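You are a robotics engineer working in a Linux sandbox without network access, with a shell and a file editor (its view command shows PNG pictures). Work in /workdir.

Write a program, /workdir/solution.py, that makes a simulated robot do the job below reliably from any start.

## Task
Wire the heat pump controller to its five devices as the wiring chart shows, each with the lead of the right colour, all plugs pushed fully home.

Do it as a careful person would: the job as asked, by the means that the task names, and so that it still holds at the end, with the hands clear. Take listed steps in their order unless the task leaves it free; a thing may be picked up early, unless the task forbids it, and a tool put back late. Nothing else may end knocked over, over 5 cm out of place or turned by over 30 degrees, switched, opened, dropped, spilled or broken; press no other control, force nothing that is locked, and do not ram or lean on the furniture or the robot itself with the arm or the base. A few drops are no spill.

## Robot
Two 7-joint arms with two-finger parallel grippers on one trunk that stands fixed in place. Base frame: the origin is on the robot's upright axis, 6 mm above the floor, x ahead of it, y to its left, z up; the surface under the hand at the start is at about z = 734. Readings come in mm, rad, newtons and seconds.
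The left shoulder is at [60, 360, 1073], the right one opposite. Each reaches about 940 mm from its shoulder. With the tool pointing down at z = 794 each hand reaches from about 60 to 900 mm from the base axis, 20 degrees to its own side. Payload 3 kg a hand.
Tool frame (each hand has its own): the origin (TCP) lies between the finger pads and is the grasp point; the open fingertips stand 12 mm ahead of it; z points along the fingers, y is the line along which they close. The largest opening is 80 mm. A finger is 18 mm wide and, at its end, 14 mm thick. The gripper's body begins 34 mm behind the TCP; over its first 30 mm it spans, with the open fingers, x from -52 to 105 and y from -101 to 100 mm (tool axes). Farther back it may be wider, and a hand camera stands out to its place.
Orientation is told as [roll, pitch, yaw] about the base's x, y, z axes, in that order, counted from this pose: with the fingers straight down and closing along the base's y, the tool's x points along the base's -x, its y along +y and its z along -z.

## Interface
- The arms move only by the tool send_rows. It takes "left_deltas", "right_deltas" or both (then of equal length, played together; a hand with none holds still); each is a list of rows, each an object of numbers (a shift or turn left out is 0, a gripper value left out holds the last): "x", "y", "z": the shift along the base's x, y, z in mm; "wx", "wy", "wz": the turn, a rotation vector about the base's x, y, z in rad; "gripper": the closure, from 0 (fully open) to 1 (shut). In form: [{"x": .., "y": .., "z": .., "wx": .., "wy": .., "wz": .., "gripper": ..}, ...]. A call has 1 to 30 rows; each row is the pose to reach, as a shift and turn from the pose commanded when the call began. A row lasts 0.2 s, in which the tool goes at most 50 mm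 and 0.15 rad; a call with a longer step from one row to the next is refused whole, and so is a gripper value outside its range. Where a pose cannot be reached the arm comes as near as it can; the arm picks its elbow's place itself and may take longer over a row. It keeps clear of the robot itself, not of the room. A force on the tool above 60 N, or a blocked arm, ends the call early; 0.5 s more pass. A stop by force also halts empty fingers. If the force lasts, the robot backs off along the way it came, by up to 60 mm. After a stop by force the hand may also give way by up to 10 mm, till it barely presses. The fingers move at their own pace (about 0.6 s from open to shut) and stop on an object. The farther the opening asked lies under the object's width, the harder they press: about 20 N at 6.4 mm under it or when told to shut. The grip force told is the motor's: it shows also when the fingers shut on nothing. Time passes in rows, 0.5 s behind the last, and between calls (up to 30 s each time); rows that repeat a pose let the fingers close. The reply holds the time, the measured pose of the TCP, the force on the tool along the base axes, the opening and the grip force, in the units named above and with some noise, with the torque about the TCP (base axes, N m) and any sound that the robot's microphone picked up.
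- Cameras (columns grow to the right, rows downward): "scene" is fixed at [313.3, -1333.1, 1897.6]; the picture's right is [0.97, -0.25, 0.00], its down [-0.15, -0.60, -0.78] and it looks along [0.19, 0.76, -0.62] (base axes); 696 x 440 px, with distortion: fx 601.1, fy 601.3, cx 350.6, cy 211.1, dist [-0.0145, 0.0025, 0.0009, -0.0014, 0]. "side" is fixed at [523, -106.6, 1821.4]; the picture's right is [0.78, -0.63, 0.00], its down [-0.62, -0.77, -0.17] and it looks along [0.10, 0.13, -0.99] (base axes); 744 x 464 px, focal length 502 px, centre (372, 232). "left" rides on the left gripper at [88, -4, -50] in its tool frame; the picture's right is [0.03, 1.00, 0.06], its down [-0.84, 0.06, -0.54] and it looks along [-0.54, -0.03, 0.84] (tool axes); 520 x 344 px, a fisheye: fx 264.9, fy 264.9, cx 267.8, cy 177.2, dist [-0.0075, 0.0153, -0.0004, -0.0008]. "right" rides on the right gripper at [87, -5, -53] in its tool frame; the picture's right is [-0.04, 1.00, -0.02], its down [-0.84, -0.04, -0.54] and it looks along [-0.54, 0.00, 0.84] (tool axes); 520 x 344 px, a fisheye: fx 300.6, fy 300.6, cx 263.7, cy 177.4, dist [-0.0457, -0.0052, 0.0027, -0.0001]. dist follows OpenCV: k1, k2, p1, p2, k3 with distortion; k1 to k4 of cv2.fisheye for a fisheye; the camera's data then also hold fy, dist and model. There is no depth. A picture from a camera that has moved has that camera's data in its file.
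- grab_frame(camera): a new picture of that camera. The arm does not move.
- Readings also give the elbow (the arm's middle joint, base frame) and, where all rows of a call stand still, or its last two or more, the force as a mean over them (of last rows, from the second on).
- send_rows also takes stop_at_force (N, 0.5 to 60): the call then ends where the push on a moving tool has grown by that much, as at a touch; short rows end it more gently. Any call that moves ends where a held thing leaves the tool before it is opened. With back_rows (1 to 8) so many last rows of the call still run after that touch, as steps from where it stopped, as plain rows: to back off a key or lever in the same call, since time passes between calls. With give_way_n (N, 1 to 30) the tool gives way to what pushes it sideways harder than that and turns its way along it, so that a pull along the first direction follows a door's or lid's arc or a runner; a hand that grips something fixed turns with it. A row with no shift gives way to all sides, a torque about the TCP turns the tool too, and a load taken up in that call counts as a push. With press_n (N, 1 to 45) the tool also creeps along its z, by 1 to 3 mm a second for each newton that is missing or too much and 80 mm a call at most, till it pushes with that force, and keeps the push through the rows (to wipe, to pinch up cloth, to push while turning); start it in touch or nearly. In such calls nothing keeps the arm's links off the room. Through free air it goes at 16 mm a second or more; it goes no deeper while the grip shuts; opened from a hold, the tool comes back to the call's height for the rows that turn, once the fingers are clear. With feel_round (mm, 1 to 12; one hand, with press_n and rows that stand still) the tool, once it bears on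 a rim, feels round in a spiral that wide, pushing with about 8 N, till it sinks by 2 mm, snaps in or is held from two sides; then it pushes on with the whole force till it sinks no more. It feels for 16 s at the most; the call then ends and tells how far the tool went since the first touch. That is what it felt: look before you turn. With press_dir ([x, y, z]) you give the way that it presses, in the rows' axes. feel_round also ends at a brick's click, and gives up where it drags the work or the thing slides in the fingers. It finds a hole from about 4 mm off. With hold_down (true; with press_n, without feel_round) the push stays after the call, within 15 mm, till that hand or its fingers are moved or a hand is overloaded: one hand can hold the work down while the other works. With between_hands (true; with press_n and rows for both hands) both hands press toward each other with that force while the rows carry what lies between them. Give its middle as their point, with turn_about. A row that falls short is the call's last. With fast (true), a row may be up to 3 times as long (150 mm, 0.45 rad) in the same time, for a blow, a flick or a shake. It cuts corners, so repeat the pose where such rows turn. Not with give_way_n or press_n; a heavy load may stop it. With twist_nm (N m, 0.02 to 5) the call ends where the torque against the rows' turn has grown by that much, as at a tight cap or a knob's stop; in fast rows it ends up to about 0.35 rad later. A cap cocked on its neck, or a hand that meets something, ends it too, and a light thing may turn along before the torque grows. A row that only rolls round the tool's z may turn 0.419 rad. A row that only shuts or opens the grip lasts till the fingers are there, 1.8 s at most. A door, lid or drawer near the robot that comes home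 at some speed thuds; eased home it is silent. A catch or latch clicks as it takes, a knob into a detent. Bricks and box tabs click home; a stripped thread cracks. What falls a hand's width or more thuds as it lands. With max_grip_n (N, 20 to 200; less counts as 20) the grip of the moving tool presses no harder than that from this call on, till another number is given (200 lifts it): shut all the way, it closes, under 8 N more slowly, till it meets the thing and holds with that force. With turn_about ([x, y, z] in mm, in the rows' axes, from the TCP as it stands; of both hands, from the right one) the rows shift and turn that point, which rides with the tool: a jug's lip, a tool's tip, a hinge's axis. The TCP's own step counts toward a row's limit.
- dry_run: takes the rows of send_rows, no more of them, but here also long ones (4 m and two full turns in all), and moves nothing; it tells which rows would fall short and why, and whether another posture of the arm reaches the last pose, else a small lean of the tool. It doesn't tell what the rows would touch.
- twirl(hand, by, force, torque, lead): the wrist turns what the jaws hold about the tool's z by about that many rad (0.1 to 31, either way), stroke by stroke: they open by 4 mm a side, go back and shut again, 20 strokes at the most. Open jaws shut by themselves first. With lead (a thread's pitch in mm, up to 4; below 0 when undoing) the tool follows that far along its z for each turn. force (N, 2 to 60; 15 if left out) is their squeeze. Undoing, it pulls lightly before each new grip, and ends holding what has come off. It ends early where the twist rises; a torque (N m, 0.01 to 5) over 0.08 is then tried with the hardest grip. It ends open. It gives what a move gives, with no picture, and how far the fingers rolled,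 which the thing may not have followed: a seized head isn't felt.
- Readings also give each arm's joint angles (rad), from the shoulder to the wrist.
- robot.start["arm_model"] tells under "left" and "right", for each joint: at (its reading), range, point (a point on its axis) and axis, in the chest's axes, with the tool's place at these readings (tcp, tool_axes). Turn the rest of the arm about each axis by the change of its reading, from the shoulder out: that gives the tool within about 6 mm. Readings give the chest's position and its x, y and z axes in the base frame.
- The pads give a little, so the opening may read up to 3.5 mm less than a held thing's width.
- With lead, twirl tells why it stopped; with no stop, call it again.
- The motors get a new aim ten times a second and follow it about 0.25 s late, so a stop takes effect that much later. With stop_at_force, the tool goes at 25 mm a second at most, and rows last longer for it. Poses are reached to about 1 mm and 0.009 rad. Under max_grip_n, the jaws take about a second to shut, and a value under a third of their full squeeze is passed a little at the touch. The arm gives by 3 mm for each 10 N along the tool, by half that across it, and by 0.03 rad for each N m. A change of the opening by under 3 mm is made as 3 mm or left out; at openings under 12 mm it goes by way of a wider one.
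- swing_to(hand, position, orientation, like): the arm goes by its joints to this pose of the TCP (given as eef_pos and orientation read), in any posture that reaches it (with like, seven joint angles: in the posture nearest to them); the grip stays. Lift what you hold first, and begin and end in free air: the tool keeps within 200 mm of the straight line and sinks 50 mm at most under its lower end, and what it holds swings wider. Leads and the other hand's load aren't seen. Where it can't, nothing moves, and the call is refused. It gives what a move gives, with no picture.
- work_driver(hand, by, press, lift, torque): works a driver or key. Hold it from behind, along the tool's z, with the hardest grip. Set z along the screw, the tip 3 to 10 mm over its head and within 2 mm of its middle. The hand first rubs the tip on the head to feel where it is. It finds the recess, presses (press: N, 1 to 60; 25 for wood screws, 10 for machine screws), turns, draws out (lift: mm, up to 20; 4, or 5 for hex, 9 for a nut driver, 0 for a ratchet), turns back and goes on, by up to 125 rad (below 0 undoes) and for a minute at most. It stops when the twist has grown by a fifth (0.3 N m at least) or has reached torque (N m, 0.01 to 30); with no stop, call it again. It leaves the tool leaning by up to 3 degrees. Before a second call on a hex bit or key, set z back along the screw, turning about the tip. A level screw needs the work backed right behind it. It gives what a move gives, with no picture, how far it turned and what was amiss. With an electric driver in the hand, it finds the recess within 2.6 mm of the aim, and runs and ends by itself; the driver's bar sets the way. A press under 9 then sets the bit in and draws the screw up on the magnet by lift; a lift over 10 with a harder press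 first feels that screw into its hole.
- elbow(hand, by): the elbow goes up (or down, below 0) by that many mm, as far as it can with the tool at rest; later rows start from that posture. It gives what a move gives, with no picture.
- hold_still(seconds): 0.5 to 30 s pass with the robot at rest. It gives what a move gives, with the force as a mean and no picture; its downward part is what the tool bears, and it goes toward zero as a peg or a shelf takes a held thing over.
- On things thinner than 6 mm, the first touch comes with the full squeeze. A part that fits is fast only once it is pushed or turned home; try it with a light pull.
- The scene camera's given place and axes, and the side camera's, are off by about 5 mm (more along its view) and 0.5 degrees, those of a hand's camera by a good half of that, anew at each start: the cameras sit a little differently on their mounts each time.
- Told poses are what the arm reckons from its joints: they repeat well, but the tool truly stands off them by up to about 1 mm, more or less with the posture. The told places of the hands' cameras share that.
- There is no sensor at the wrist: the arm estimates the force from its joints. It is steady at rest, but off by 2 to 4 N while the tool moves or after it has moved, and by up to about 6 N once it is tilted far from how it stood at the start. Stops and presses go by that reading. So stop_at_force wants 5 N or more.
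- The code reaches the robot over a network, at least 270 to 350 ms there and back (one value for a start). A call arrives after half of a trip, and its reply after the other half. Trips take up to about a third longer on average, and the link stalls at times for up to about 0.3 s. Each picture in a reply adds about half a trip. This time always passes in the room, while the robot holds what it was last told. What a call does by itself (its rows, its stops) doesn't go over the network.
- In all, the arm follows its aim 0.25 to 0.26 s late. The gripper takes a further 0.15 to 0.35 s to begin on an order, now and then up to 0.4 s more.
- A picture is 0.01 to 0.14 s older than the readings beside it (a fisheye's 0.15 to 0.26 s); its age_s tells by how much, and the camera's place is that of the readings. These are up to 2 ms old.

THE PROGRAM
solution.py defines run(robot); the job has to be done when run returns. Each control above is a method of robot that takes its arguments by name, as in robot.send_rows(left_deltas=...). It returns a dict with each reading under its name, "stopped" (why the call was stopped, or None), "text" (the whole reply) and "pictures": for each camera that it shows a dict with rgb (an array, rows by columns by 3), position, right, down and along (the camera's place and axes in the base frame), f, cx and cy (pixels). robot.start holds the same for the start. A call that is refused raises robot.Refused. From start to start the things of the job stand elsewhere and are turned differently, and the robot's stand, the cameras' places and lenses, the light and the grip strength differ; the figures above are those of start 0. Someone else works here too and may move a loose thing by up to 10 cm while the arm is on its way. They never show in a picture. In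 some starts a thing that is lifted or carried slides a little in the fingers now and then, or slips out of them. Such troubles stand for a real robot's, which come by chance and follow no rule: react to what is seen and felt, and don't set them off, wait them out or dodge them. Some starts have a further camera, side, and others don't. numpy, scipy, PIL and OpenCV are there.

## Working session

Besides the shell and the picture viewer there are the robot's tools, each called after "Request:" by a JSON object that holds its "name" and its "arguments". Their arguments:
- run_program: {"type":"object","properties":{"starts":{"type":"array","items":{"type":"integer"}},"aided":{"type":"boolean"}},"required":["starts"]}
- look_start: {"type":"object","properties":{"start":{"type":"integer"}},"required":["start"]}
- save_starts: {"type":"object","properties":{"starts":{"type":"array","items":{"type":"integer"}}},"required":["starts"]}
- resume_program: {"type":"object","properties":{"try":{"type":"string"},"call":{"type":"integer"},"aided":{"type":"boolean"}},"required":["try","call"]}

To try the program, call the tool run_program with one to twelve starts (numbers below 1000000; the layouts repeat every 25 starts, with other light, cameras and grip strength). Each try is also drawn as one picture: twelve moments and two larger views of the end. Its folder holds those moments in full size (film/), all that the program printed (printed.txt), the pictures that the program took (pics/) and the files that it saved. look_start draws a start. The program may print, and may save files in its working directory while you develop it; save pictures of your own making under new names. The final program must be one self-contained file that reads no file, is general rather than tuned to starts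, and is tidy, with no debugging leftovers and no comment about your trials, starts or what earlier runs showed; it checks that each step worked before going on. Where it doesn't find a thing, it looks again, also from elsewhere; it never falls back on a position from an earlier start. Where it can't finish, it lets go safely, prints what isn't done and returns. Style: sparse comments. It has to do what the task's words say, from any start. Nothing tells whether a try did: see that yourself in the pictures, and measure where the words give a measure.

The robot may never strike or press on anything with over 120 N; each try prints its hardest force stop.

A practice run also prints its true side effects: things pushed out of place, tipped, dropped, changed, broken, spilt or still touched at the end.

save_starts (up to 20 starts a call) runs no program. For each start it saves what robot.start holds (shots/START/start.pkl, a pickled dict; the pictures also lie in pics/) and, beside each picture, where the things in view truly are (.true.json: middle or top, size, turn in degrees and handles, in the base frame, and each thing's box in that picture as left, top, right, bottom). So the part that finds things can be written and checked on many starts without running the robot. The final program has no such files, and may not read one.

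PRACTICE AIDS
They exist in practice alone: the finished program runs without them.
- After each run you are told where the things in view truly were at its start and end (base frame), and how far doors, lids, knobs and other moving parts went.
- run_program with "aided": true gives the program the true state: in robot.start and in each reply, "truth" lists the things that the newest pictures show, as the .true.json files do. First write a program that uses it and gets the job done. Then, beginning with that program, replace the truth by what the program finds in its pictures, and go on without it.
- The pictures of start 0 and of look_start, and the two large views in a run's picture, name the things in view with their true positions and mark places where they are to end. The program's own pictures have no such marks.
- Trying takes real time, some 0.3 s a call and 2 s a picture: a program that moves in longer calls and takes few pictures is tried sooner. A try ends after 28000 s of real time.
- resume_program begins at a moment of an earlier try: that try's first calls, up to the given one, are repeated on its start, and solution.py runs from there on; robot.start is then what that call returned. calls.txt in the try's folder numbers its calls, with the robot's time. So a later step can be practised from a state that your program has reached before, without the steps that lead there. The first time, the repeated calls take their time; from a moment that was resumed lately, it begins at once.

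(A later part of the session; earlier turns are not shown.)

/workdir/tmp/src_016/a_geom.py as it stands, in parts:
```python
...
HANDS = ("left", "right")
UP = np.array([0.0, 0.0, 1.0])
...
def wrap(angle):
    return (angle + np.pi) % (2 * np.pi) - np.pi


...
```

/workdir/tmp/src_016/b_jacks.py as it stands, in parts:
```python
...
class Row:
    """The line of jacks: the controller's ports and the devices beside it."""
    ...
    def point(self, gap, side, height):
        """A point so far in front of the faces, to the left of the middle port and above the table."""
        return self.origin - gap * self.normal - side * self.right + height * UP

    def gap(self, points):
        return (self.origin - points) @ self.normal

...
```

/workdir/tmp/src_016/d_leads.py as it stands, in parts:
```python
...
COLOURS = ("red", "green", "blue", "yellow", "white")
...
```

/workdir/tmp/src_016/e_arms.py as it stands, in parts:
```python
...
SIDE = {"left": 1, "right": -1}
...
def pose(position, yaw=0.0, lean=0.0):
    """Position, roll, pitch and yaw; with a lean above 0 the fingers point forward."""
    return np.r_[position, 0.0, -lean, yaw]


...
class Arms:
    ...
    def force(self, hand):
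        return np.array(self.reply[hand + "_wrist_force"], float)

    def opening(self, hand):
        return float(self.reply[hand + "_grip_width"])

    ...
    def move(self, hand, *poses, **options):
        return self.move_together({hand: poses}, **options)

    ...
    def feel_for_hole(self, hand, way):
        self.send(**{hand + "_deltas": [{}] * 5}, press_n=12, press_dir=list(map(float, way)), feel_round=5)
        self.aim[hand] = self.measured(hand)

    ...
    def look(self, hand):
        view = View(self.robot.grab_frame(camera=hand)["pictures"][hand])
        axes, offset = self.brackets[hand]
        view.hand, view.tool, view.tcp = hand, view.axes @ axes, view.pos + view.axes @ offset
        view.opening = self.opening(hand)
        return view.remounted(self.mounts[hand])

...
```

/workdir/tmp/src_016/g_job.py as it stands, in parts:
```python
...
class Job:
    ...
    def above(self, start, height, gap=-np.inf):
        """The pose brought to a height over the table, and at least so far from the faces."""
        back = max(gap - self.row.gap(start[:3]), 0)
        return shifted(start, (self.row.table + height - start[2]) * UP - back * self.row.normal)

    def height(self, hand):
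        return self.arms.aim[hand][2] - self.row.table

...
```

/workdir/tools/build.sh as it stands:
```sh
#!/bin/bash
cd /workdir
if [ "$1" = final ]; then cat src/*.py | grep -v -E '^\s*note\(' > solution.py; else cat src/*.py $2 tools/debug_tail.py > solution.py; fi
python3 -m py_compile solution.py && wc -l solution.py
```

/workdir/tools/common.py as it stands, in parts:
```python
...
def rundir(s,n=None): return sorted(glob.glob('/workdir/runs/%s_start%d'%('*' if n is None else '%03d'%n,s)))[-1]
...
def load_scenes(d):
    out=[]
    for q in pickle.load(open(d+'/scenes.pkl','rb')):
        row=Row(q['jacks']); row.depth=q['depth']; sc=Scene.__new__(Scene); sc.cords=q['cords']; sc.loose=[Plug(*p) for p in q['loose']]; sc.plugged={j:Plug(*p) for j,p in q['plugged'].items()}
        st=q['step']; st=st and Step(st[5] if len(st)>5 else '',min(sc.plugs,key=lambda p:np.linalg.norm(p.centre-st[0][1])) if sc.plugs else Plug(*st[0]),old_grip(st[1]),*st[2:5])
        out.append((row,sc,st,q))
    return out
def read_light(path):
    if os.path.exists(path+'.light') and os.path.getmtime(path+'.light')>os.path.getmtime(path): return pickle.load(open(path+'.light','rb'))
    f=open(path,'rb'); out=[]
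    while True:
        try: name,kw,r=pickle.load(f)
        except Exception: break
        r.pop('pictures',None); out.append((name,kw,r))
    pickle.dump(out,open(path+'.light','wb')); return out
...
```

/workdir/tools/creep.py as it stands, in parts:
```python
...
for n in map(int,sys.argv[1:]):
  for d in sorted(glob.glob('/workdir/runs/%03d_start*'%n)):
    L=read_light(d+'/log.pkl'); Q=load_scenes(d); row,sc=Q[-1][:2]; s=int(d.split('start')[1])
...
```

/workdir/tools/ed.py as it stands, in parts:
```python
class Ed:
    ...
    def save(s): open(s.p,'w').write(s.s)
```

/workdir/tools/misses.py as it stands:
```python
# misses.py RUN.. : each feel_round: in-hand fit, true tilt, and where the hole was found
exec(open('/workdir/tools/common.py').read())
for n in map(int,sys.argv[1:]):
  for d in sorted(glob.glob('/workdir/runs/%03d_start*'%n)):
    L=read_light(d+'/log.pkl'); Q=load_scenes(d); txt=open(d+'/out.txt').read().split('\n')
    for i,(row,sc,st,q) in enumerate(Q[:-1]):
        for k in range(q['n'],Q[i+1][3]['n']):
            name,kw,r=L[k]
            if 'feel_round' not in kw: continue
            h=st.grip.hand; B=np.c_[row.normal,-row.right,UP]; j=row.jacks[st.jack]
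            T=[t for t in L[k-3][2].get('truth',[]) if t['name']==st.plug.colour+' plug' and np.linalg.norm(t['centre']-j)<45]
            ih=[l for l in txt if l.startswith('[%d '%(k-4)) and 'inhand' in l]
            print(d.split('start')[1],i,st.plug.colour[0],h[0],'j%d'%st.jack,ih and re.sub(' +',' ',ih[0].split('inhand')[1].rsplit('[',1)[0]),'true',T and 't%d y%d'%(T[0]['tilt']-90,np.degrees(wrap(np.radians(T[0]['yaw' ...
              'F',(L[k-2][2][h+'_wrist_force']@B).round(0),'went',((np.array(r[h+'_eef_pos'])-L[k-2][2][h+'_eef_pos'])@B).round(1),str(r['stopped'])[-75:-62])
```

View /workdir/tmp/a.png

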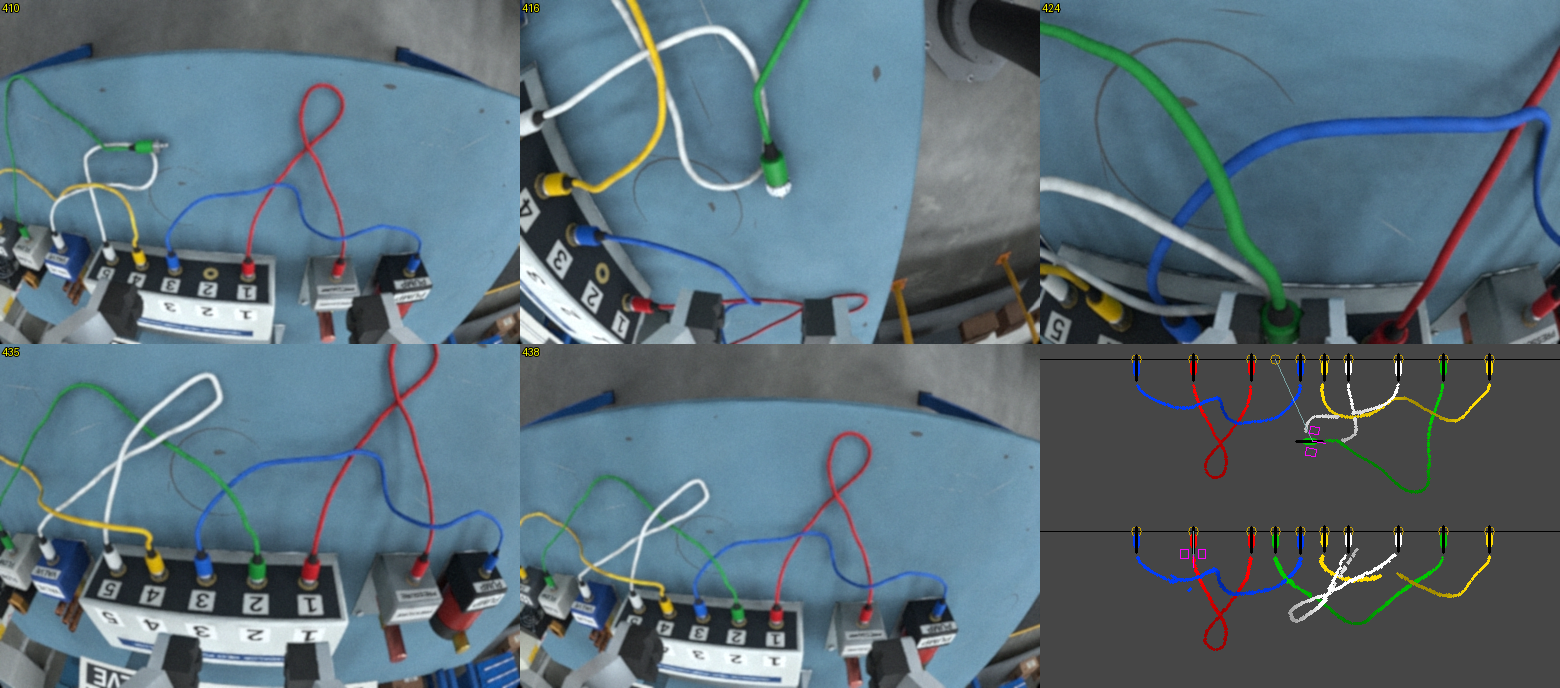

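```bash
cd /workdir && python3 tools/misses.py 15 16 | sed 's/gain, or is h/ok/; s/  */ /g'; cat > tools/jams.py <<'E'
# jams.py RUN S:k .. : force : tcp y,z (from the first contact) tilt,yaw
exec(open('/workdir/tools/common.py').read())
n=int(sys.argv[1])
for a in sys.argv[2:]:
    s,i=map(int,a.split(':')); d=rundir(s,n); L=read_light(d+'/log.pkl'); Q=load_scenes(d); row,sc,st,q=Q[i]; h=st.grip.hand; j=row.jacks[st.jack]; B=np.c_[row.normal,-row.right,UP]; o=[]; p0=None
    for k in range(q['n'],Q[i+1][3]['n']):
        name,kw,r=L[k]
        T=[t for t in r.get('truth',[]) if t['name']==st.plug.colour+' plug' and np.linalg.norm(t['centre']-j)<36 and t['centre'][2]>j[2]-12]
        if name!='send_rows' or not T or 'right_deltas' in kw and 'left_deltas' in kw: continue
        p=np.array(r[h+'_eef_pos'])@B; p0=p if p0 is None else p0
        if abs(p-p0).max()<30: o.append('%.0f/%.0fN%s z%.1f t%d y%d'%((T[0]['centre']-j)@row.normal+14.3*row.scale,-np.dot(r[h+'_wrist_force'],row.normal),'o'*(r[h+'_grip_width']>16)+'*'*('snap' in str(r.get('heard'))),(p-p0)[2],T[0]['tilt']-90,np.degrees(wrap(2*(np.radians(T[0]['yaw']+90)-row.yaw))/2)))
    print(a,' | '.join(o[:11]))
E
python3 tools/jams.py 16 60:1 60:10 61:12 74:2 68:6
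```

```text
47 8 w r j7 0.82 [-0.28 0.43 0.94] 6.4 true t0 y0 F [-11. -2. -0.] went [ 8.8 -0.1 2.5] ok
49 25 w l j6 0.54 [-4.92 0.21 2.87] 6.1 true t11 y169 F [-26. 2. -2.] went [0.2 0.2 9.4] 
53 3 b l j0 0.82 [ 0.22 0.49 -1.82] -3.0 true t-2 y0 F [-18. 2. 4.] went [3.2 2.1 1.5] ok
53 4 w r j6 0.73 [ 0.79 -0.34 0.78] 1.9 true t0 y0 F [-12. -2. 2.] went [ 3.6 -0.6 2.3] ok
55 8 w r j7 0.85 [-0.07 0.12 0.1 ] 1.9 true t0 y0 F [-12. -2. 2.] went [ 3. -0.8 2. ] ok
55 9 w r j6 0.72 [-0.72 0.19 0.22] -3.0 true t-2 y0 F [-14. -4. 5.] went [ 3.5 -0.8 2.1] ok
59 12 y r j9 0.90 [ 0.14 0.31 -0.53] -3.7 true t-4 y-4 F [-12. -1. 5.] went [6.7 0.5 0.7] ok
60 2 w r j7 0.71 [-1.24 0.57 -2.14] 0.8 true t2 y0 F [-15. -2. 2.] went [2.4 0.5 3. ] ok
60 12 w r j6 0.81 [-0.25 0.48 0.89] 2.0 true t0 y-179 F [-14. -3. 2.] went [ 2.3 -0.8 1.7] ok
60 14 g r j8 0.61 [14.18 0.21 1.33] -2.3 true t0 y-3 F [-13. 1. 3.] went [ 3.2 -2.9 -4.6] 
63 8 b l j0 0.85 [0.42 0.32 0.31] 0.3 true t0 y-179 F [-17. -1. 4.] went [ 3.4 -0. 1.5] 
64 5 w r j6 0.70 [-2. -0.15 1.43] 2.2 true t0 y0 F [-14. -4. 2.] went [3.6 0. 2.5] 
66 11 b l j0 0.85 [-0.12 0.33 0.67] -6.0 true t1 y0 F [-21. -0. 5.] went [ 3.7 -0.2 -4.3] 
67 3 w r j7 0.52 [ 1.93 1.18 -2.72] -4.9 true t-7 y0 F [-15. -3. 2.] went [ 4.9 -1.8 4.8] ok
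68 12 w r j6 0.58 [0.98 0.52 0.43] 3.3 true t0 y0 F [-13. -2. 3.] went [ 2.1 -0.8 1.3] ok
68 13 b l j0 0.83 [0.19 0.83 1.61] -1.1 true t-4 y0 F [-14. -1. 3.] went [1.6 0.4 2.2] 
69 0 w r j7 0.84 [-1.02 0.73 -0.07] 1.2 true t0 y0 F [-12. -2. 2.] went [2.2 0.6 0.8] ok
74 4 r l j2 0.59 [ 1.83 0.96 -1.58] -5.2 true t0 y-11 F [-11. 2. -2.] went [ 3.7 -0.4 -1.1] 
74 11 b l j0 0.86 [0.08 0.95 1.08] -3.9 true t-4 y0 F [-16. 1. 5.] went [2.2 1.6 1.6] ok
60:1 -19/-0N z0.0 t3 y0 | -9/7N z0.0 t3 y0 | -8/10N z-1.2 t3 y0 | -7/17N z-1.3 t3 y0 | -5/20N z-1.2 t3 y0 | -5/28N z-1.1 t3 y0 | -5/37N z-0.9 t2 y0 | -5/3N z-1.5 t3 y0 | -5/-0No z-0.2 t3 y0 | -5/0N z-0.3 t3 y-1 | -5/10N z-0.3 t3 y0
60:10 -17/2N z0.0 t4 y0 | -8/10N z-1.0 t4 y0 | -7/17N z-1.5 t4 y0 | -5/21N z-1.3 t3 y0 | -5/29N z-1.2 t3 y0 | -5/38N z-1.2 t3 y0 | -5/3N z-1.7 t4 y0 | -5/0No z-0.1 t4 y0 | -5/0N z-0.2 t4 y0 | -5/11N z-0.1 t4 y0 | -5/19N z0.0 t4 y0
61:12 -18/-1N z0.0 t7 y5 | -8/7N z-1.4 t7 y5 | -6/10N z-2.7 t6 y5 | -5/15N z-2.7 t7 y5 | -4/22N z-3.2 t7 y5 | -4/31N z-3.4 t8 y6 | -4/36N z-3.4 t8 y6 | -4/3N z-3.0 t7 y6 | -4/1No z-2.8 t6 y5 | -4/1N z-2.9 t6 y5 | -4/13N z-2.8 t6 y4
74:2 -17/-1N z0.0 t-4 y0 | -8/10N z-0.4 t-4 y0 | -8/16N z-0.3 t-5 y0 | -7/25N z0.1 t-5 y0 | -7/34N z0.7 t-5 y0 | -3/29N z1.8 t-5 y0 | -1/32N z2.0 t-6 y0 | -1/40N z2.0 t-6 y0 | -1/3N z1.5 t-4 y0 | -1/-1No z1.5 t-4 y0 | -1/-1N z1.5 t-4 y0
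68:6 -17/0N z0.0 t-1 y-17 | -7/8N z-4.8 t-1 y-17 | -7/16N z-5.2 t0 y-18 | -7/24N z-5.2 t0 y-18 | -7/32N z-5.2 t0 y-18 | -7/41N z-5.5 t0 y-18 | -7/3N z-5.6 t1 y-18
```

```bash
cd /workdir && cat > tools/aimstat.py <<'E'
exec(open('/workdir/tools/common.py').read())
R=[]
for n in map(int,sys.argv[1:]):
  for d in sorted(glob.glob('/workdir/runs/%03d_start*'%n)):
    L=read_light(d+'/log.pkl'); Q=load_scenes(d); row,sc=Q[-1][:2]; s=int(d.split('start')[1]); txt=open(d+'/out.txt').read(); B=np.c_[row.normal,-row.right,UP]
    def at(r,p,rad):
        T=[t for t in r.get('truth',[]) if t['name'].endswith(' plug') and np.linalg.norm(t['centre']-p)<rad]
        return T[0] if T else None
    if len(sc.plugged)<10: continue
    end=np.array([next(at(r,j-14*row.normal,12)['centre'] for _,_,r in L[::-1] if at(r,j-14*row.normal,12)) for j in row.jacks]); zj=np.sort(end[:,2])[1:].mean()
    for m in re.finditer(r'\[(\d+) \S+ inhand (\S+) \[(.*?)\] (\S+)',txt):
        k=int(m[1]); st=[q[2] for q in Q if q[3]['n']<k][-1]; h=st.grip.hand; r=L[k+1][2]; t=at(r,np.array(r[h+'_eef_pos']),30)
        if not t or r[h+'_grip_width']>16 or L[k+2][0]!='send_rows' or row.gap(np.array(t['centre']))>38: continue
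        tip=t['centre'][2]+24*np.sin(np.radians(t['tilt']-90))-zj; yaw=wrap(2*(np.radians(t['yaw']+90)-row.yaw))/2
        side=(t['centre']-end[st.jack])@-row.right+24*np.sin(yaw)
        R.append([s,COLOURS.index(st.plug.colour),st.jack,SIDE[h],float(m[2]),*map(float,m[3].split()),float(m[4]),tip,side,t['tilt']-90,'feel_round' in L[k+4][1],zj-row.jacks[st.jack][2],n])
np.save('/workdir/tmp/aim.npy',np.array(R,float))
E
python3 tools/aimstat.py 15 16; python3 - <<'E'
import numpy as np
np.set_printoptions(precision=2,suppress=True,linewidth=150)
R=np.load('/workdir/tmp/aim.npy'); R=R[(R[:,4]>0.6)&(abs(R[:,7])<2.2)]; print(len(R))
oz,ot=R[:,7],28*np.sin(np.radians(R[:,8])); raw=R[:,9]-0.5+0.6*(oz+ot)
for c in range(5):
  for h in (1,-1):
    m=(R[:,1]==c)&(R[:,3]==h)
    if m.sum()>6:
        A=np.c_[oz[m],ot[m],np.ones(m.sum())]; w=np.linalg.lstsq(A,raw[m],rcond=None)[0]
        print('rgbyw'[c],h,m.sum(),'tip now %.2f+-%.2f raw %.2f+-%.2f'%(R[m,9].mean(),R[m,9].std(),raw[m].mean(),raw[m].std()),'est z %.2f tilt %.2f'%(oz[m].mean(),(R[m,8]-R[m,11]).mean()),'fit',w,(raw[m]-A@w).std().round(2),'side %.2f+-%.2f'%(R[m,10].mean(),R[m,10].std()),'jack %.2f'%R[m,13].mean(),'miss',R[m,12].sum())
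A=np.c_[oz,ot,np.ones(len(R))]; w=np.linalg.lstsq(A,raw,rcond=None)[0]; print(w,(raw-A@w).std())
for lo in np.arange(-3,3,0.5):
    m=(R[:,9]>=lo)&(R[:,9]<lo+0.5); print(lo,'%d/%d'%(R[m,12].sum(),m.sum()),end='; ')
E
```

```text
233
r 1 46 tip now 0.92+-0.88 raw 0.28+-0.97 est z -0.04 tilt -0.65 fit [0.61 0.32 0.37] 0.86 side -0.15+-0.96 jack -0.22 miss 0.0
g 1 23 tip now 1.52+-0.60 raw 0.59+-0.82 est z 0.05 tilt -1.32 fit [0.92 0.55 0.97] 0.57 side -0.00+-0.68 jack -0.28 miss 0.0
g -1 24 tip now 0.94+-0.83 raw 0.08+-1.35 est z 0.06 tilt -1.28 fit [0.97 0.71 0.49] 0.78 side -0.96+-6.10 jack 0.08 miss 1.0
b 1 31 tip now 0.68+-1.24 raw 0.24+-1.52 est z 0.41 tilt -0.38 fit [0.62 0.61 0.18] 1.24 side 0.04+-0.66 jack -0.24 miss 5.0
b -1 18 tip now 1.17+-0.52 raw 0.63+-0.72 est z 0.17 tilt -0.31 fit [0.66 0.58 0.65] 0.52 side -0.16+-0.63 jack -0.32 miss 0.0
y -1 42 tip now 1.22+-0.80 raw 0.52+-1.20 est z 0.18 tilt -0.83 fit [0.78 0.97 0.88] 0.73 side -0.45+-0.89 jack -0.19 miss 1.0
w -1 42 tip now 0.22+-1.05 raw 0.36+-1.10 est z 0.25 tilt 1.09 fit [0.38 0.3  0.02] 0.99 side 1.46+-6.05 jack -0.27 miss 8.0
[0.57 0.43 0.37] 0.9615712590444327
-3.0 1/2; -2.5 0/0; -2.0 1/1; -1.5 4/7; -1.0 2/6; -0.5 2/12; 0.0 3/52; 0.5 0/29; 1.0 1/73; 1.5 0/27; 2.0 0/12; 2.5 0/9; 
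```

```bash
cd /workdir && python3 - <<'E'
import pickle
q=pickle.load(open('runs/016_start66/scenes.pkl','rb'))[16]
open('tmp/exp66.py','w').write('''

def run(robot):
    job=Job(robot); arms=job.arms; job.row=row=Row(np.array(%r)); h='left'
    def show(tag):
        print(tag,row.gap(arms.aim[h][:3]).round(),job.height(h).round(),arms.force(h),arms.opening(h))
        cv2.imwrite(tag+'.png',np.hstack([arms.look(k).rgb for k in HANDS])[...,::-1])
    start=arms.aim[h]
    arms.move(h,job.above(start,110,35),step=20)
    arms.move('right',pose(row.point(60,-190,150),row.yaw+1.3,0.7)); show('a')
    arms.move(h,opening=80,rest=3); show('b')
    clear=job.above(start,230,190)
    ok=arms.move(h,clear,stop_at_force=15); show('c')
    for k,d in enumerate(([0,0.5,0],[0,-0.5,0],[0,0,0.9],[0,0,-0.9])):
        if ok: break
        arms.move(h,job.above(start,140,70),step=20); arms.move(h,job.above(start,140,70)+np.r_[0,0,0,d],stop_at_force=15)
        ok=arms.move(h,clear+np.r_[0,0,0,d],stop_at_force=15); show('d%%d'%%k)
'''%q['jacks'].tolist())
E
tools/build.sh debug tmp/exp66.py; sed -n '430,436p' runs/016_start66/calls.txt | cut -c1-150
```

```text
1584 solution.py
430 917.9 s send_rows
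431 919.4 s send_rows
432 922.0 s send_rows
433 925.0 s send_rows
434 926.3 s send_rows
435 926.7 s grab_frame
436 927.2 s grab_frame
```

Request:
{"name": "resume_program", "arguments": {"try": "016_start66", "call": 432, "aided": true}}

```text
start 66: the program ran to its end; ended at 944 s after 12 calls; force stops 1, the hardest at 65 N; side effects: none; picture: runs/017_start66/film.png
truly, at the start (base frame, mm): green lead middle [616.0, 317.0, 751.0]; green plug middle [584.0, 217.0, 755.0], turned -132.0 degrees; green plug middle [679.0, 176.0, 755.0], turned -146.0 degrees; red lead middle [746.0, 129.0, 751.0]; red plug middle [690.0, 9.0, 755.0], turned 159.0 degrees; red plug middle [731.0, -7.0, 755.0], turned 159.0 degrees; yellow lead middle [636.0, 37.0, 752.0]; yellow plug middle [558.0, -12.0, 755.0], turned 76.0 degrees; yellow plug middle [586.0, -78.0, 755.0], turned 104.0 degrees; blue lead middle [730.0, -174.0, 752.0]; blue plug middle [706.0, -36.0, 755.0], turned 34.0 degrees; blue plug middle [689.0, -70.0, 756.0], turned 40.0 degrees; white lead middle [545.0, -424.0, 751.0]; white plug middle [557.0, -318.0, 756.0], turned -27.0 degrees; white plug middle [563.0, -282.0, 755.0], turned -33.0 degrees
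truly, at the end (base frame, mm): green lead middle [654.0, -130.0, 773.0]; green plug middle [736.0, -305.0, 790.0], turned -96.0 degrees; green plug middle [770.0, 16.0, 791.0], turned -96.0 degrees; red lead middle [661.0, 134.0, 764.0]; red plug middle [787.0, 173.0, 790.0], turned -96.0 degrees; red plug middle [775.0, 62.0, 790.0], turned -96.0 degrees; yellow lead middle [668.0, -223.0, 784.0]; yellow plug middle [726.0, -394.0, 791.0], turned -97.0 degrees; yellow plug middle [760.0, -78.0, 792.0], turned 85.0 degrees; blue lead middle [709.0, 126.0, 781.0]; blue plug middle [765.0, -32.0, 790.0], turned 86.0 degrees; blue plug middle [798.0, 282.0, 790.0], turned -97.0 degrees; white lead middle [666.0, -92.0, 779.0]; white plug middle [744.0, -219.0, 791.0], turned -101.0 degrees; white plug middle [754.0, -124.0, 791.0], turned -100.0 degrees; poe oil bottle middle [878.0, -511.0, 858.0], turned 92.0 degrees
```

```bash
cd /workdir && wc -l src/*.py && cat runs/017_start66/out.txt | tail -30
```

```text
  117 src/a_geom.py
  184 src/b_jacks.py
   99 src/c_chart.py
  295 src/d_leads.py
  140 src/e_arms.py
  348 src/f_plan.py
  348 src/g_job.py
 1531 total
a 27.0 112.0 [-1.8 -3.9 -4.1] 26.2
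b 27.0 112.0 [ 0.8 -0.3 -1.3] 80.0
c 188.0 232.0 [ 1.3 -0.7  0.5] 80.0
```

```bash
cd /workdir && cat src/g_job.py
```

```text
# ---------------------------------------------------------------- the job

CARRY_HEIGHT = 240.0
SEATING_FORCE = 50.0
CORD_PULL = 25.0
PIN_LENGTH = 9.2
MOST_STEPS = 45


class Unfinished(Exception):
    """The job cannot be taken any further."""


class Job:
    def __init__(self, robot):
        self.arms = Arms(robot)
        self.row = self.wiring = self.scene = None
        self.seated, self.seat_readings, self.setbacks = set(), {}, []

    def view_pairs(self, place, pairs):
        """Pictures from mirrored poses; while one hand is near the middle, the other keeps outside."""
        views = []
        for inner, outer in pairs:
            for near, far in (HANDS, HANDS[::-1])[:1 if inner == outer else 2]:
                views += self.arms.look_from({near: place(SIDE[near], *inner), far: place(SIDE[far], *outer)})
        return views

    def before_row(self, sign, gap, side, height, yaw, lean):
        return pose(self.row.point(gap, sign * side, height), self.row.yaw + sign * yaw, lean)

    def survey(self):
        """Finds the jacks and reads the chart, from other places again where that fails."""
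        def in_room(sign, x, y, z, yaw, lean):
            return pose([x, sign * y, z], sign * yaw, lean)

        def gather(new):
            for view in new:
                view.rings = spot_rings(view)
            views.extend(new)
            return find_jacks(views)

        views = []
        for shift in (0, 35, -35):
            earlier, wide = len(views), (560 + shift, 330, 1020, 0, 0.4)
            jacks = gather(self.view_pairs(in_room, [
                (wide, wide), ((590, 70 + shift, 1030, 0, 0.75), (610, 360 + shift, 960 + shift, -0.5, 0.3))]))
            if len(jacks) < 8:
                continue
            self.row = Row(jacks)
            jacks = gather(self.view_pairs(self.before_row, [
                ((130, 50 + shift, 160, 0.7, 0.3), (130, 340 + shift, 160, -0.7, 0.3)),
                ((120, 130 + shift, 150, -0.9, 0.2), (120, 280 + shift, 130, 0, 0.45)),
                ((80, 100 + shift, 130, 0, 0.05), (70, 300 + shift, 170, 0, -0.15))]))
            if len(jacks) < 10:
                continue
            mounts, jacks = calibrate(views, jacks)
            if len(jacks) == 10:
                self.row = Row(jacks)
                self.wiring = read_chart([view.remounted(mounts[view.hand]) for view in views[earlier:]], self.row)
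            if self.wiring:
                self.arms.mounts = mounts
                return
        raise Unfinished("the chart could not be read" if len(jacks) == 10 else "the ten jacks were not found")

    def look_at_table(self, untouched, shift):
        """Finds the leads; where a plug is missing, it looks from more places."""
        top, edge = (70, 230 + shift, 215, 0, -0.36), (235, 250 + shift, 200, 0, -0.1)
        usual = [(top, top), ((200, 100 - shift, 230, 0, 0.0), (135, 380, 220, 0, -0.15))]
        further = [(edge, edge), ((50, 50 + shift, 190, 0, -0.25), (130, 470 + shift, 200, -0.4, 0.0))]
        everything = len(self.row.jacks)
        before, views = len(self.scene.plugs) if self.scene else everything, []
        for pairs, enough in ((usual, everything), (further, before), (usual, 0)):
            views = views[-6:] + [classify(view, self.row) for view in self.view_pairs(self.before_row, pairs)]
            self.row.depth = self.row.depth or table_depth(views, self.row)
            self.scene = Scene(views, self.row, self.wiring, untouched)
            if len(self.scene.plugs) >= enough:
                break
        self.check_seats()

    def check_seats(self):
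        """Keeps as seated what has not crept out, judged more strictly after a pop was heard and at the end."""
        strict = "pop" in self.arms.sounds or len(self.seated) == len(self.row.jacks)
        self.arms.sounds.clear()
        self.seat_readings = {jack: readings for jack, readings in self.seat_readings.items() if jack in self.scene.plugged}
        self.seated = {jack for jack in self.seated & set(self.scene.plugged) if self.creep(jack) < (1.05 if strict else 2.4)}
        for jack in self.seated:
            self.seat_readings[jack].append(self.shortfall(jack))

    def shortfall(self, jack):
        """How far the pictures put a plug from home."""
        return (self.row.jacks[jack] - self.scene.plugged[jack].centre) @ self.row.normal - HOME_GAP * self.row.scale

    def creep(self, jack):
        return self.shortfall(jack) - np.median(self.seat_readings.get(jack) or 0.6)

    def mark_seated(self, jack, *readings):
        self.seated.add(jack)
        self.seat_readings[jack] = list(readings)

    def above(self, start, height, gap=-np.inf):
        """The pose brought to a height over the table, and at least so far from the faces."""
        back = max(gap - self.row.gap(start[:3]), 0)
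        return shifted(start, (self.row.table + height - start[2]) * UP - back * self.row.normal)

    def height(self, hand):
        return self.arms.aim[hand][2] - self.row.table

    def still_there(self, step):
        view = classify(self.arms.look(step.grip.hand), self.row)
        if step.grip.length:
            path = self.scene.path(step.plug)
            stretch = path[np.linalg.norm(path - step.grip.point, axis=1) < 25]
            layer = view.layers[COLOURS.index(step.plug.colour)] + 1 - view.layers[SHOWN]
            return view.sample(stretch[None], cv2.dilate(layer, np.ones((5, 5)))).mean() > 0.45
        centres = step.plug.centre + np.array(list(itertools.product((-2, -1, 0, 1, 2), (-2, -1, 0, 1, 2), (0,))))
        scores = plug_scores([view], self.row, step.plug.colour, centres, np.tile(step.plug.axis, (len(centres), 1)))
        note('  pre-grasp score', scores.max().round(2), centres[scores.argmax()] - step.plug.centre)
        return scores.max() > 0.45 * step.plug.score

    def pick(self, step):
        arms, grip, hand = self.arms, step.grip, step.grip.hand
        idle = HANDS[1 - HANDS.index(hand)]
        beside, height = shifted(grip.pose, grip.entry), grip.pose[2] - self.row.table
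        way_in = [within_reach(hand, self.above(beside, 170, 115)), self.above(beside, max(height + 40, 115))]
        if not arms.move_together({hand: way_in, idle: [rest_pose(idle)]}, opening=grip.opening, rest=2):
            return False
        arms.straighten(idle)
        if not self.still_there(step) or not arms.move(hand, self.above(beside, height + 30), step=13):
            return False
        across = [beside, beside] + 2 * [shifted(grip.pose, grip.entry[2] * UP)] if grip.entry.any() else []
        if not arms.move(hand, *across, grip.pose, step=5, rest=0, stop_at_force=18, touching=True):
            note('  touched early', arms.aim[hand][2] - grip.pose[2], arms.force(hand))
            if arms.aim[hand][2] > grip.pose[2] + 5:
                return False
        note('  down', arms.measured(hand) - grip.pose, arms.force(hand), arms.opening(hand))
        arms.move(hand, opening=0, rest=2, touching=True)
        note('  gripped', arms.opening(hand))
        if grip.length:
            return 0.5 < arms.opening(hand) < 11
        return abs(arms.opening(hand) - 13.3 * self.row.scale) < 2.2

    def way_across(self, step, goal, height):
        """The way up and across to above a goal, as near to the height as the lead's length allows."""
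        lowest, way = max(step.grip.pose[2] - self.row.table + 30, 75), []
        for corner in (self.arms.aim[step.grip.hand], goal):
            corner, top = self.above(corner, 0, 70 if height > 150 else 115), height
            for mate in self.scene.plugged.values():
                if mate.colour == step.plug.colour:
                    span = np.linalg.norm((corner[:3] - mate.centre + 30 * mate.axis)[:2])
                    top = min(top, 45 + np.sqrt(max((CORD_LENGTH - 70 - step.grip.length) ** 2 - span ** 2, 0)))
            way.append(within_reach(step.grip.hand, self.above(corner, max(top, lowest), 115 * (top < 110))))
        return [self.above(self.arms.aim[step.grip.hand], max(lowest, self.height(step.grip.hand)))] + way

    def carry(self, step, goal, height):
        """Carries high, to keep the cord off the other leads; slowly where it may be held back, and low if it is."""
        hand, plug = step.grip.hand, step.plug
        if np.linalg.norm(self.row.jacks - plug.centre - 20 * plug.axis, axis=1).min() < 10:
            self.arms.move(hand, shifted(self.arms.aim[hand], -15 * self.row.normal), step=5)
        crossed = any(len(places) for end in self.scene.plugs if end.colour == plug.colour
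                      for places in self.scene.overpasses(end).values())
        care = {"stop_at_force": CORD_PULL} if crossed or step.grip.cost > 1.5 else {}
        return any(self.arms.move(hand, *self.way_across(step, goal, top), step=22, rest=0, **care) for top in (height, 80))

    def let_go(self, hand, opening):
        arms = self.arms
        arms.move(hand, opening=max(opening, arms.opening(hand) + 6), rest=2, touching=True)
        start = arms.aim[hand]
        arms.move(hand, self.above(shifted(start, arms.measured(hand)[:3] - start[:3]), self.height(hand) + 8),
                  self.above(start, max(self.height(hand) + 20, 110), self.row.gap(start[:3]) + 8),
                  self.above(start, max(self.height(hand), 190), 115), step=35)

    def put_back(self, hand):
        """Lowers what the hand still holds onto the middle of the table."""
        arms, row = self.arms, self.row
        if arms.opening(hand) > 1 and self.height(hand) > 32:
            start = arms.aim[hand]
            spot = shifted(start, (row.gap(start[:3]) - row.depth / 2) * row.normal)
            arms.move(hand, self.above(spot, max(self.height(hand), 75)), self.above(spot, 50), step=20)
            arms.move(hand, self.above(spot, 20), step=5, stop_at_force=18, touching=True)

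    def lay_down(self, step):
        hand, length, target = step.grip.hand, step.grip.length, step.target
        ahead = step.grip.facing * length * direction(target[5])
        change = target - step.grip.pose
        height = min(max(length + 45, 50 + 0.5 * np.linalg.norm(change[:3]) + 70 * abs(change[5])), CARRY_HEIGHT)
        if not self.carry(step, shifted(target, 0.85 * ahead), height):
            return False
        way = [self.above(shifted(target, 0.8 * ahead), min(max(length + 10, 60), self.height(hand))),
               self.above(shifted(target, 0.25 * ahead), min(max(0.6 * length, 50), self.height(hand))), target]
        return self.arms.move(hand, *way, step=14)

    def haul_in(self, step):
        hand, start = step.grip.hand, self.arms.aim[step.grip.hand]
        root = step.plug.centre - 25 * step.plug.axis
        radius = min(step.grip.length - 50, 220)
        outward = heading(start[:3] - root)
        way = [self.above(start, max(self.height(hand) + 20, 45))]
        for rise in (0.6, 1.2, np.pi / 2 + np.arcsin(min(45 / radius, 1)) * (step.grip.length < 280)):
            way.append(within_reach(hand, pose(root + radius * direction(outward, rise), start[5])))
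        way.append(self.above(pose(root + radius * unit(way[-1][:3] + step.target[:3] - 2 * root), start[5]), 170, 90))
        return self.arms.move(hand, *way, self.above(step.target, 60), step.target, step=12, stop_at_force=CORD_PULL)

    def press_in(self, hand, home, heard, most):
        """Pushes on in short moves, giving way sideways, till the plug has snapped in and bears on its stop."""
        arms, normal, last_depth, afterwards = self.arms, self.row.normal, -np.inf, 0
        for _ in range(12):
            push, depth = self.push_on(hand), self.depth(hand, home)
            snapped = "snap" in arms.sounds[heard:]
            note('    at %.1f force %.1f' % (depth, push), arms.sounds[heard:])
            if push > (SEATING_FORCE if snapped else most) or depth > 6 + 2 * snapped:
                break
            if afterwards > 1 or afterwards and depth < last_depth + 0.7:
                break
            aside = np.clip(0.25 * (arms.force(hand) + push * normal), -1.2, 1.2) * ramp(push, 2, 8)
            ahead = min((SEATING_FORCE + 5 - push) / 6, 3) * normal
            arms.move(hand, shifted(arms.aim[hand], aside + ahead), step=2, touching=True)
            last_depth, afterwards = depth, afterwards + snapped
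        return "snap" in arms.sounds[heard:]

    def push_on(self, hand):
        return -self.arms.force(hand) @ self.row.normal

    def depth(self, hand, home):
        return (self.arms.measured(hand) - home)[:3] @ self.row.normal

    def regrip(self, hand, home):
        """Lets a plug that binds half way in straighten itself, and takes it again."""
        self.arms.move(hand, shifted(home, (self.depth(hand, home) + 0.5) * self.row.normal), step=3, touching=True)
        for opening in (22, 0):
            self.arms.move(hand, opening=opening, rest=2, touching=True)

    def plug_in(self, step):
        arms, hand, row, grip = self.arms, step.grip.hand, self.row, step.grip
        seat = row.jacks[step.jack] - HOME_GAP * row.scale * row.normal
        level = pose(seat, row.yaw, -grip.pose[4] - step.plug.rise)
        expected = tool_axes(*level[3:]) @ ((grip.point - grip.pose[:3]) @ tool_axes(*grip.pose[3:]) * [1, 0, 1])
        skew = wrap(grip.pose[5] - heading(step.plug.axis))
        expected += ((step.plug.centre - grip.point) @ step.plug.axis + 0.5 + 9 * skew ** 2) * row.normal
        ready = shifted(level, -expected - 26 * row.normal)
        if not self.carry(step, ready, CARRY_HEIGHT) or not arms.move(hand, self.above(ready, 95, 60), step=20, rest=0):
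            return False
        doubts = sum(failed.plug.colour == step.plug.colour and failed.action == "plug_in" for failed in self.setbacks)
        for trust in (0.6, 1.0, 0.0):
            if not arms.move(hand, ready, step=10, rest=2) or arms.opening(hand) < 10:
                return False
            guess = Plug(step.plug.colour, arms.measured(hand)[:3] + expected, row.normal)
            seen = held_plug(arms.look(hand), row, guess)
            note('inhand %.2f' % seen.score, (seen.centre - guess.centre) @ np.c_[row.normal, -row.right, UP], np.degrees(seen.axis[2]).round(1), arms.force(hand))
            if seen.score < 0.5 - 0.04 * doubts:
                return False
            share, offset = trust * (seen.score > 0.6), seen.centre - guess.centre
            home = shifted(level, -expected - offset * np.minimum(share * (1 + 0.5 * ramp(abs(offset), 2, 4)), 1))
            aimed = shifted(home, (0.5 - share * 28 * seen.axis[2]) * UP)
            heard = len(arms.sounds)
            arms.move(hand, shifted(aimed, -16 * row.normal), step=5)
            arms.move(hand, shifted(aimed, -6 * row.normal), shifted(home, -3.5 * row.normal), step=2.5, touching=True)
            entered = self.depth(hand, home) + PIN_LENGTH
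            if self.push_on(hand) > 7 and entered < 2.2 and "snap" not in arms.sounds[heard:]:
                note('    missed', entered, arms.force(hand))
                arms.move(hand, shifted(aimed, (entered - PIN_LENGTH - 2) * row.normal), step=4)
                arms.feel_for_hole(hand, row.normal)
            latched = self.press_in(hand, home, heard, 36)
            depth = self.depth(hand, home)
            if not latched and 3.5 - PIN_LENGTH < depth < 6:
                note('    regrip')
                self.regrip(hand, home)
                latched = self.press_in(hand, home, heard, SEATING_FORCE)
            if latched:
                self.mark_seated(step.jack)
                return True
            if self.depth(hand, home) > 6:
                if self.push_on(hand) > 10:
                    return True
                break
        arms.move(hand, ready, step=10)
        return False

    def push_home(self, step):
        """A plug is home if it snaps in, or bears on its stop where it sat before. One that stays stuck comes out."""
        arms, hand, normal, jack = self.arms, step.grip.hand, self.row.normal, step.jack
        home = shifted(step.grip.pose, (self.shortfall(jack) + 2.5) * normal)
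        if self.press_in(hand, home, len(arms.sounds), SEATING_FORCE):
            self.mark_seated(jack)
        elif self.push_on(hand) > SEATING_FORCE - 8 and self.creep(jack) < (1.6 if jack in self.seat_readings else 0.2):
            self.mark_seated(jack, self.shortfall(jack))
        elif any(failed.action == "push_home" and failed.jack == jack for failed in self.setbacks):
            arms.move(hand, step.grip.pose, shifted(step.grip.pose, -25 * normal), step=5)
            self.put_back(hand)
        return jack in self.seated

    def take(self, step):
        picked = self.pick(step)
        done = picked and getattr(self, step.action)(step)
        if picked and not done and step.action != "push_home":
            self.put_back(step.grip.hand)
        self.let_go(step.grip.hand, 20 if step.grip.length else 26)
        return done

    def wire_up(self):
        last, untouched, idle = None, [], 0
        for _ in range(MOST_STEPS):
            self.look_at_table(untouched, 25 * idle)
            unseated = set(self.scene.plugged) - self.seated
            step = Planner(self.row, self.wiring, self.scene, self.setbacks).next_step(unseated, last)
            note('scene', self, self.scene, step)
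            if len(self.seated) == len(self.row.jacks):
                return
            idle = 0 if step else idle + 1
            if idle > 2:
                raise Unfinished("no plug that is still to go in can be found and gripped")
            untouched = [plug for plug in self.scene.loose if not step or plug is not step.plug]
            last = step if step and self.take(step) else None
            note('  done' if last else '  FAILED')
            if last and last.jack is not None:
                self.setbacks = [earlier for earlier in self.setbacks if earlier.plug.colour != last.plug.colour]
            elif step:
                self.setbacks.append(step)
        raise Unfinished("too many steps went wrong")

    def withdraw(self):
        """Lays down whatever is still held, and takes the hands clear."""
        for hand in HANDS:
            with contextlib.suppress(self.arms.robot.Refused):
                if self.scene and self.arms.opening(hand) < 17:
                    self.put_back(hand)
                    self.let_go(hand, 26)
                self.arms.move(hand, rest_pose(hand))

    def report(self, reason):
        print("Not finished:", reason)
        for colour in COLOURS:
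            missing = len(set(self.wiring[colour]) - self.seated) if self.wiring else 2
            if missing:
                print(f"The {colour} lead has {missing} of its plugs not home.")


def run(robot):
    job = Job(robot)
    try:
        job.survey()
        job.wire_up()
        print("All ten plugs are home.")
    except (Unfinished, robot.Refused) as reason:
        job.report(reason)
    finally:
        job.withdraw()
```

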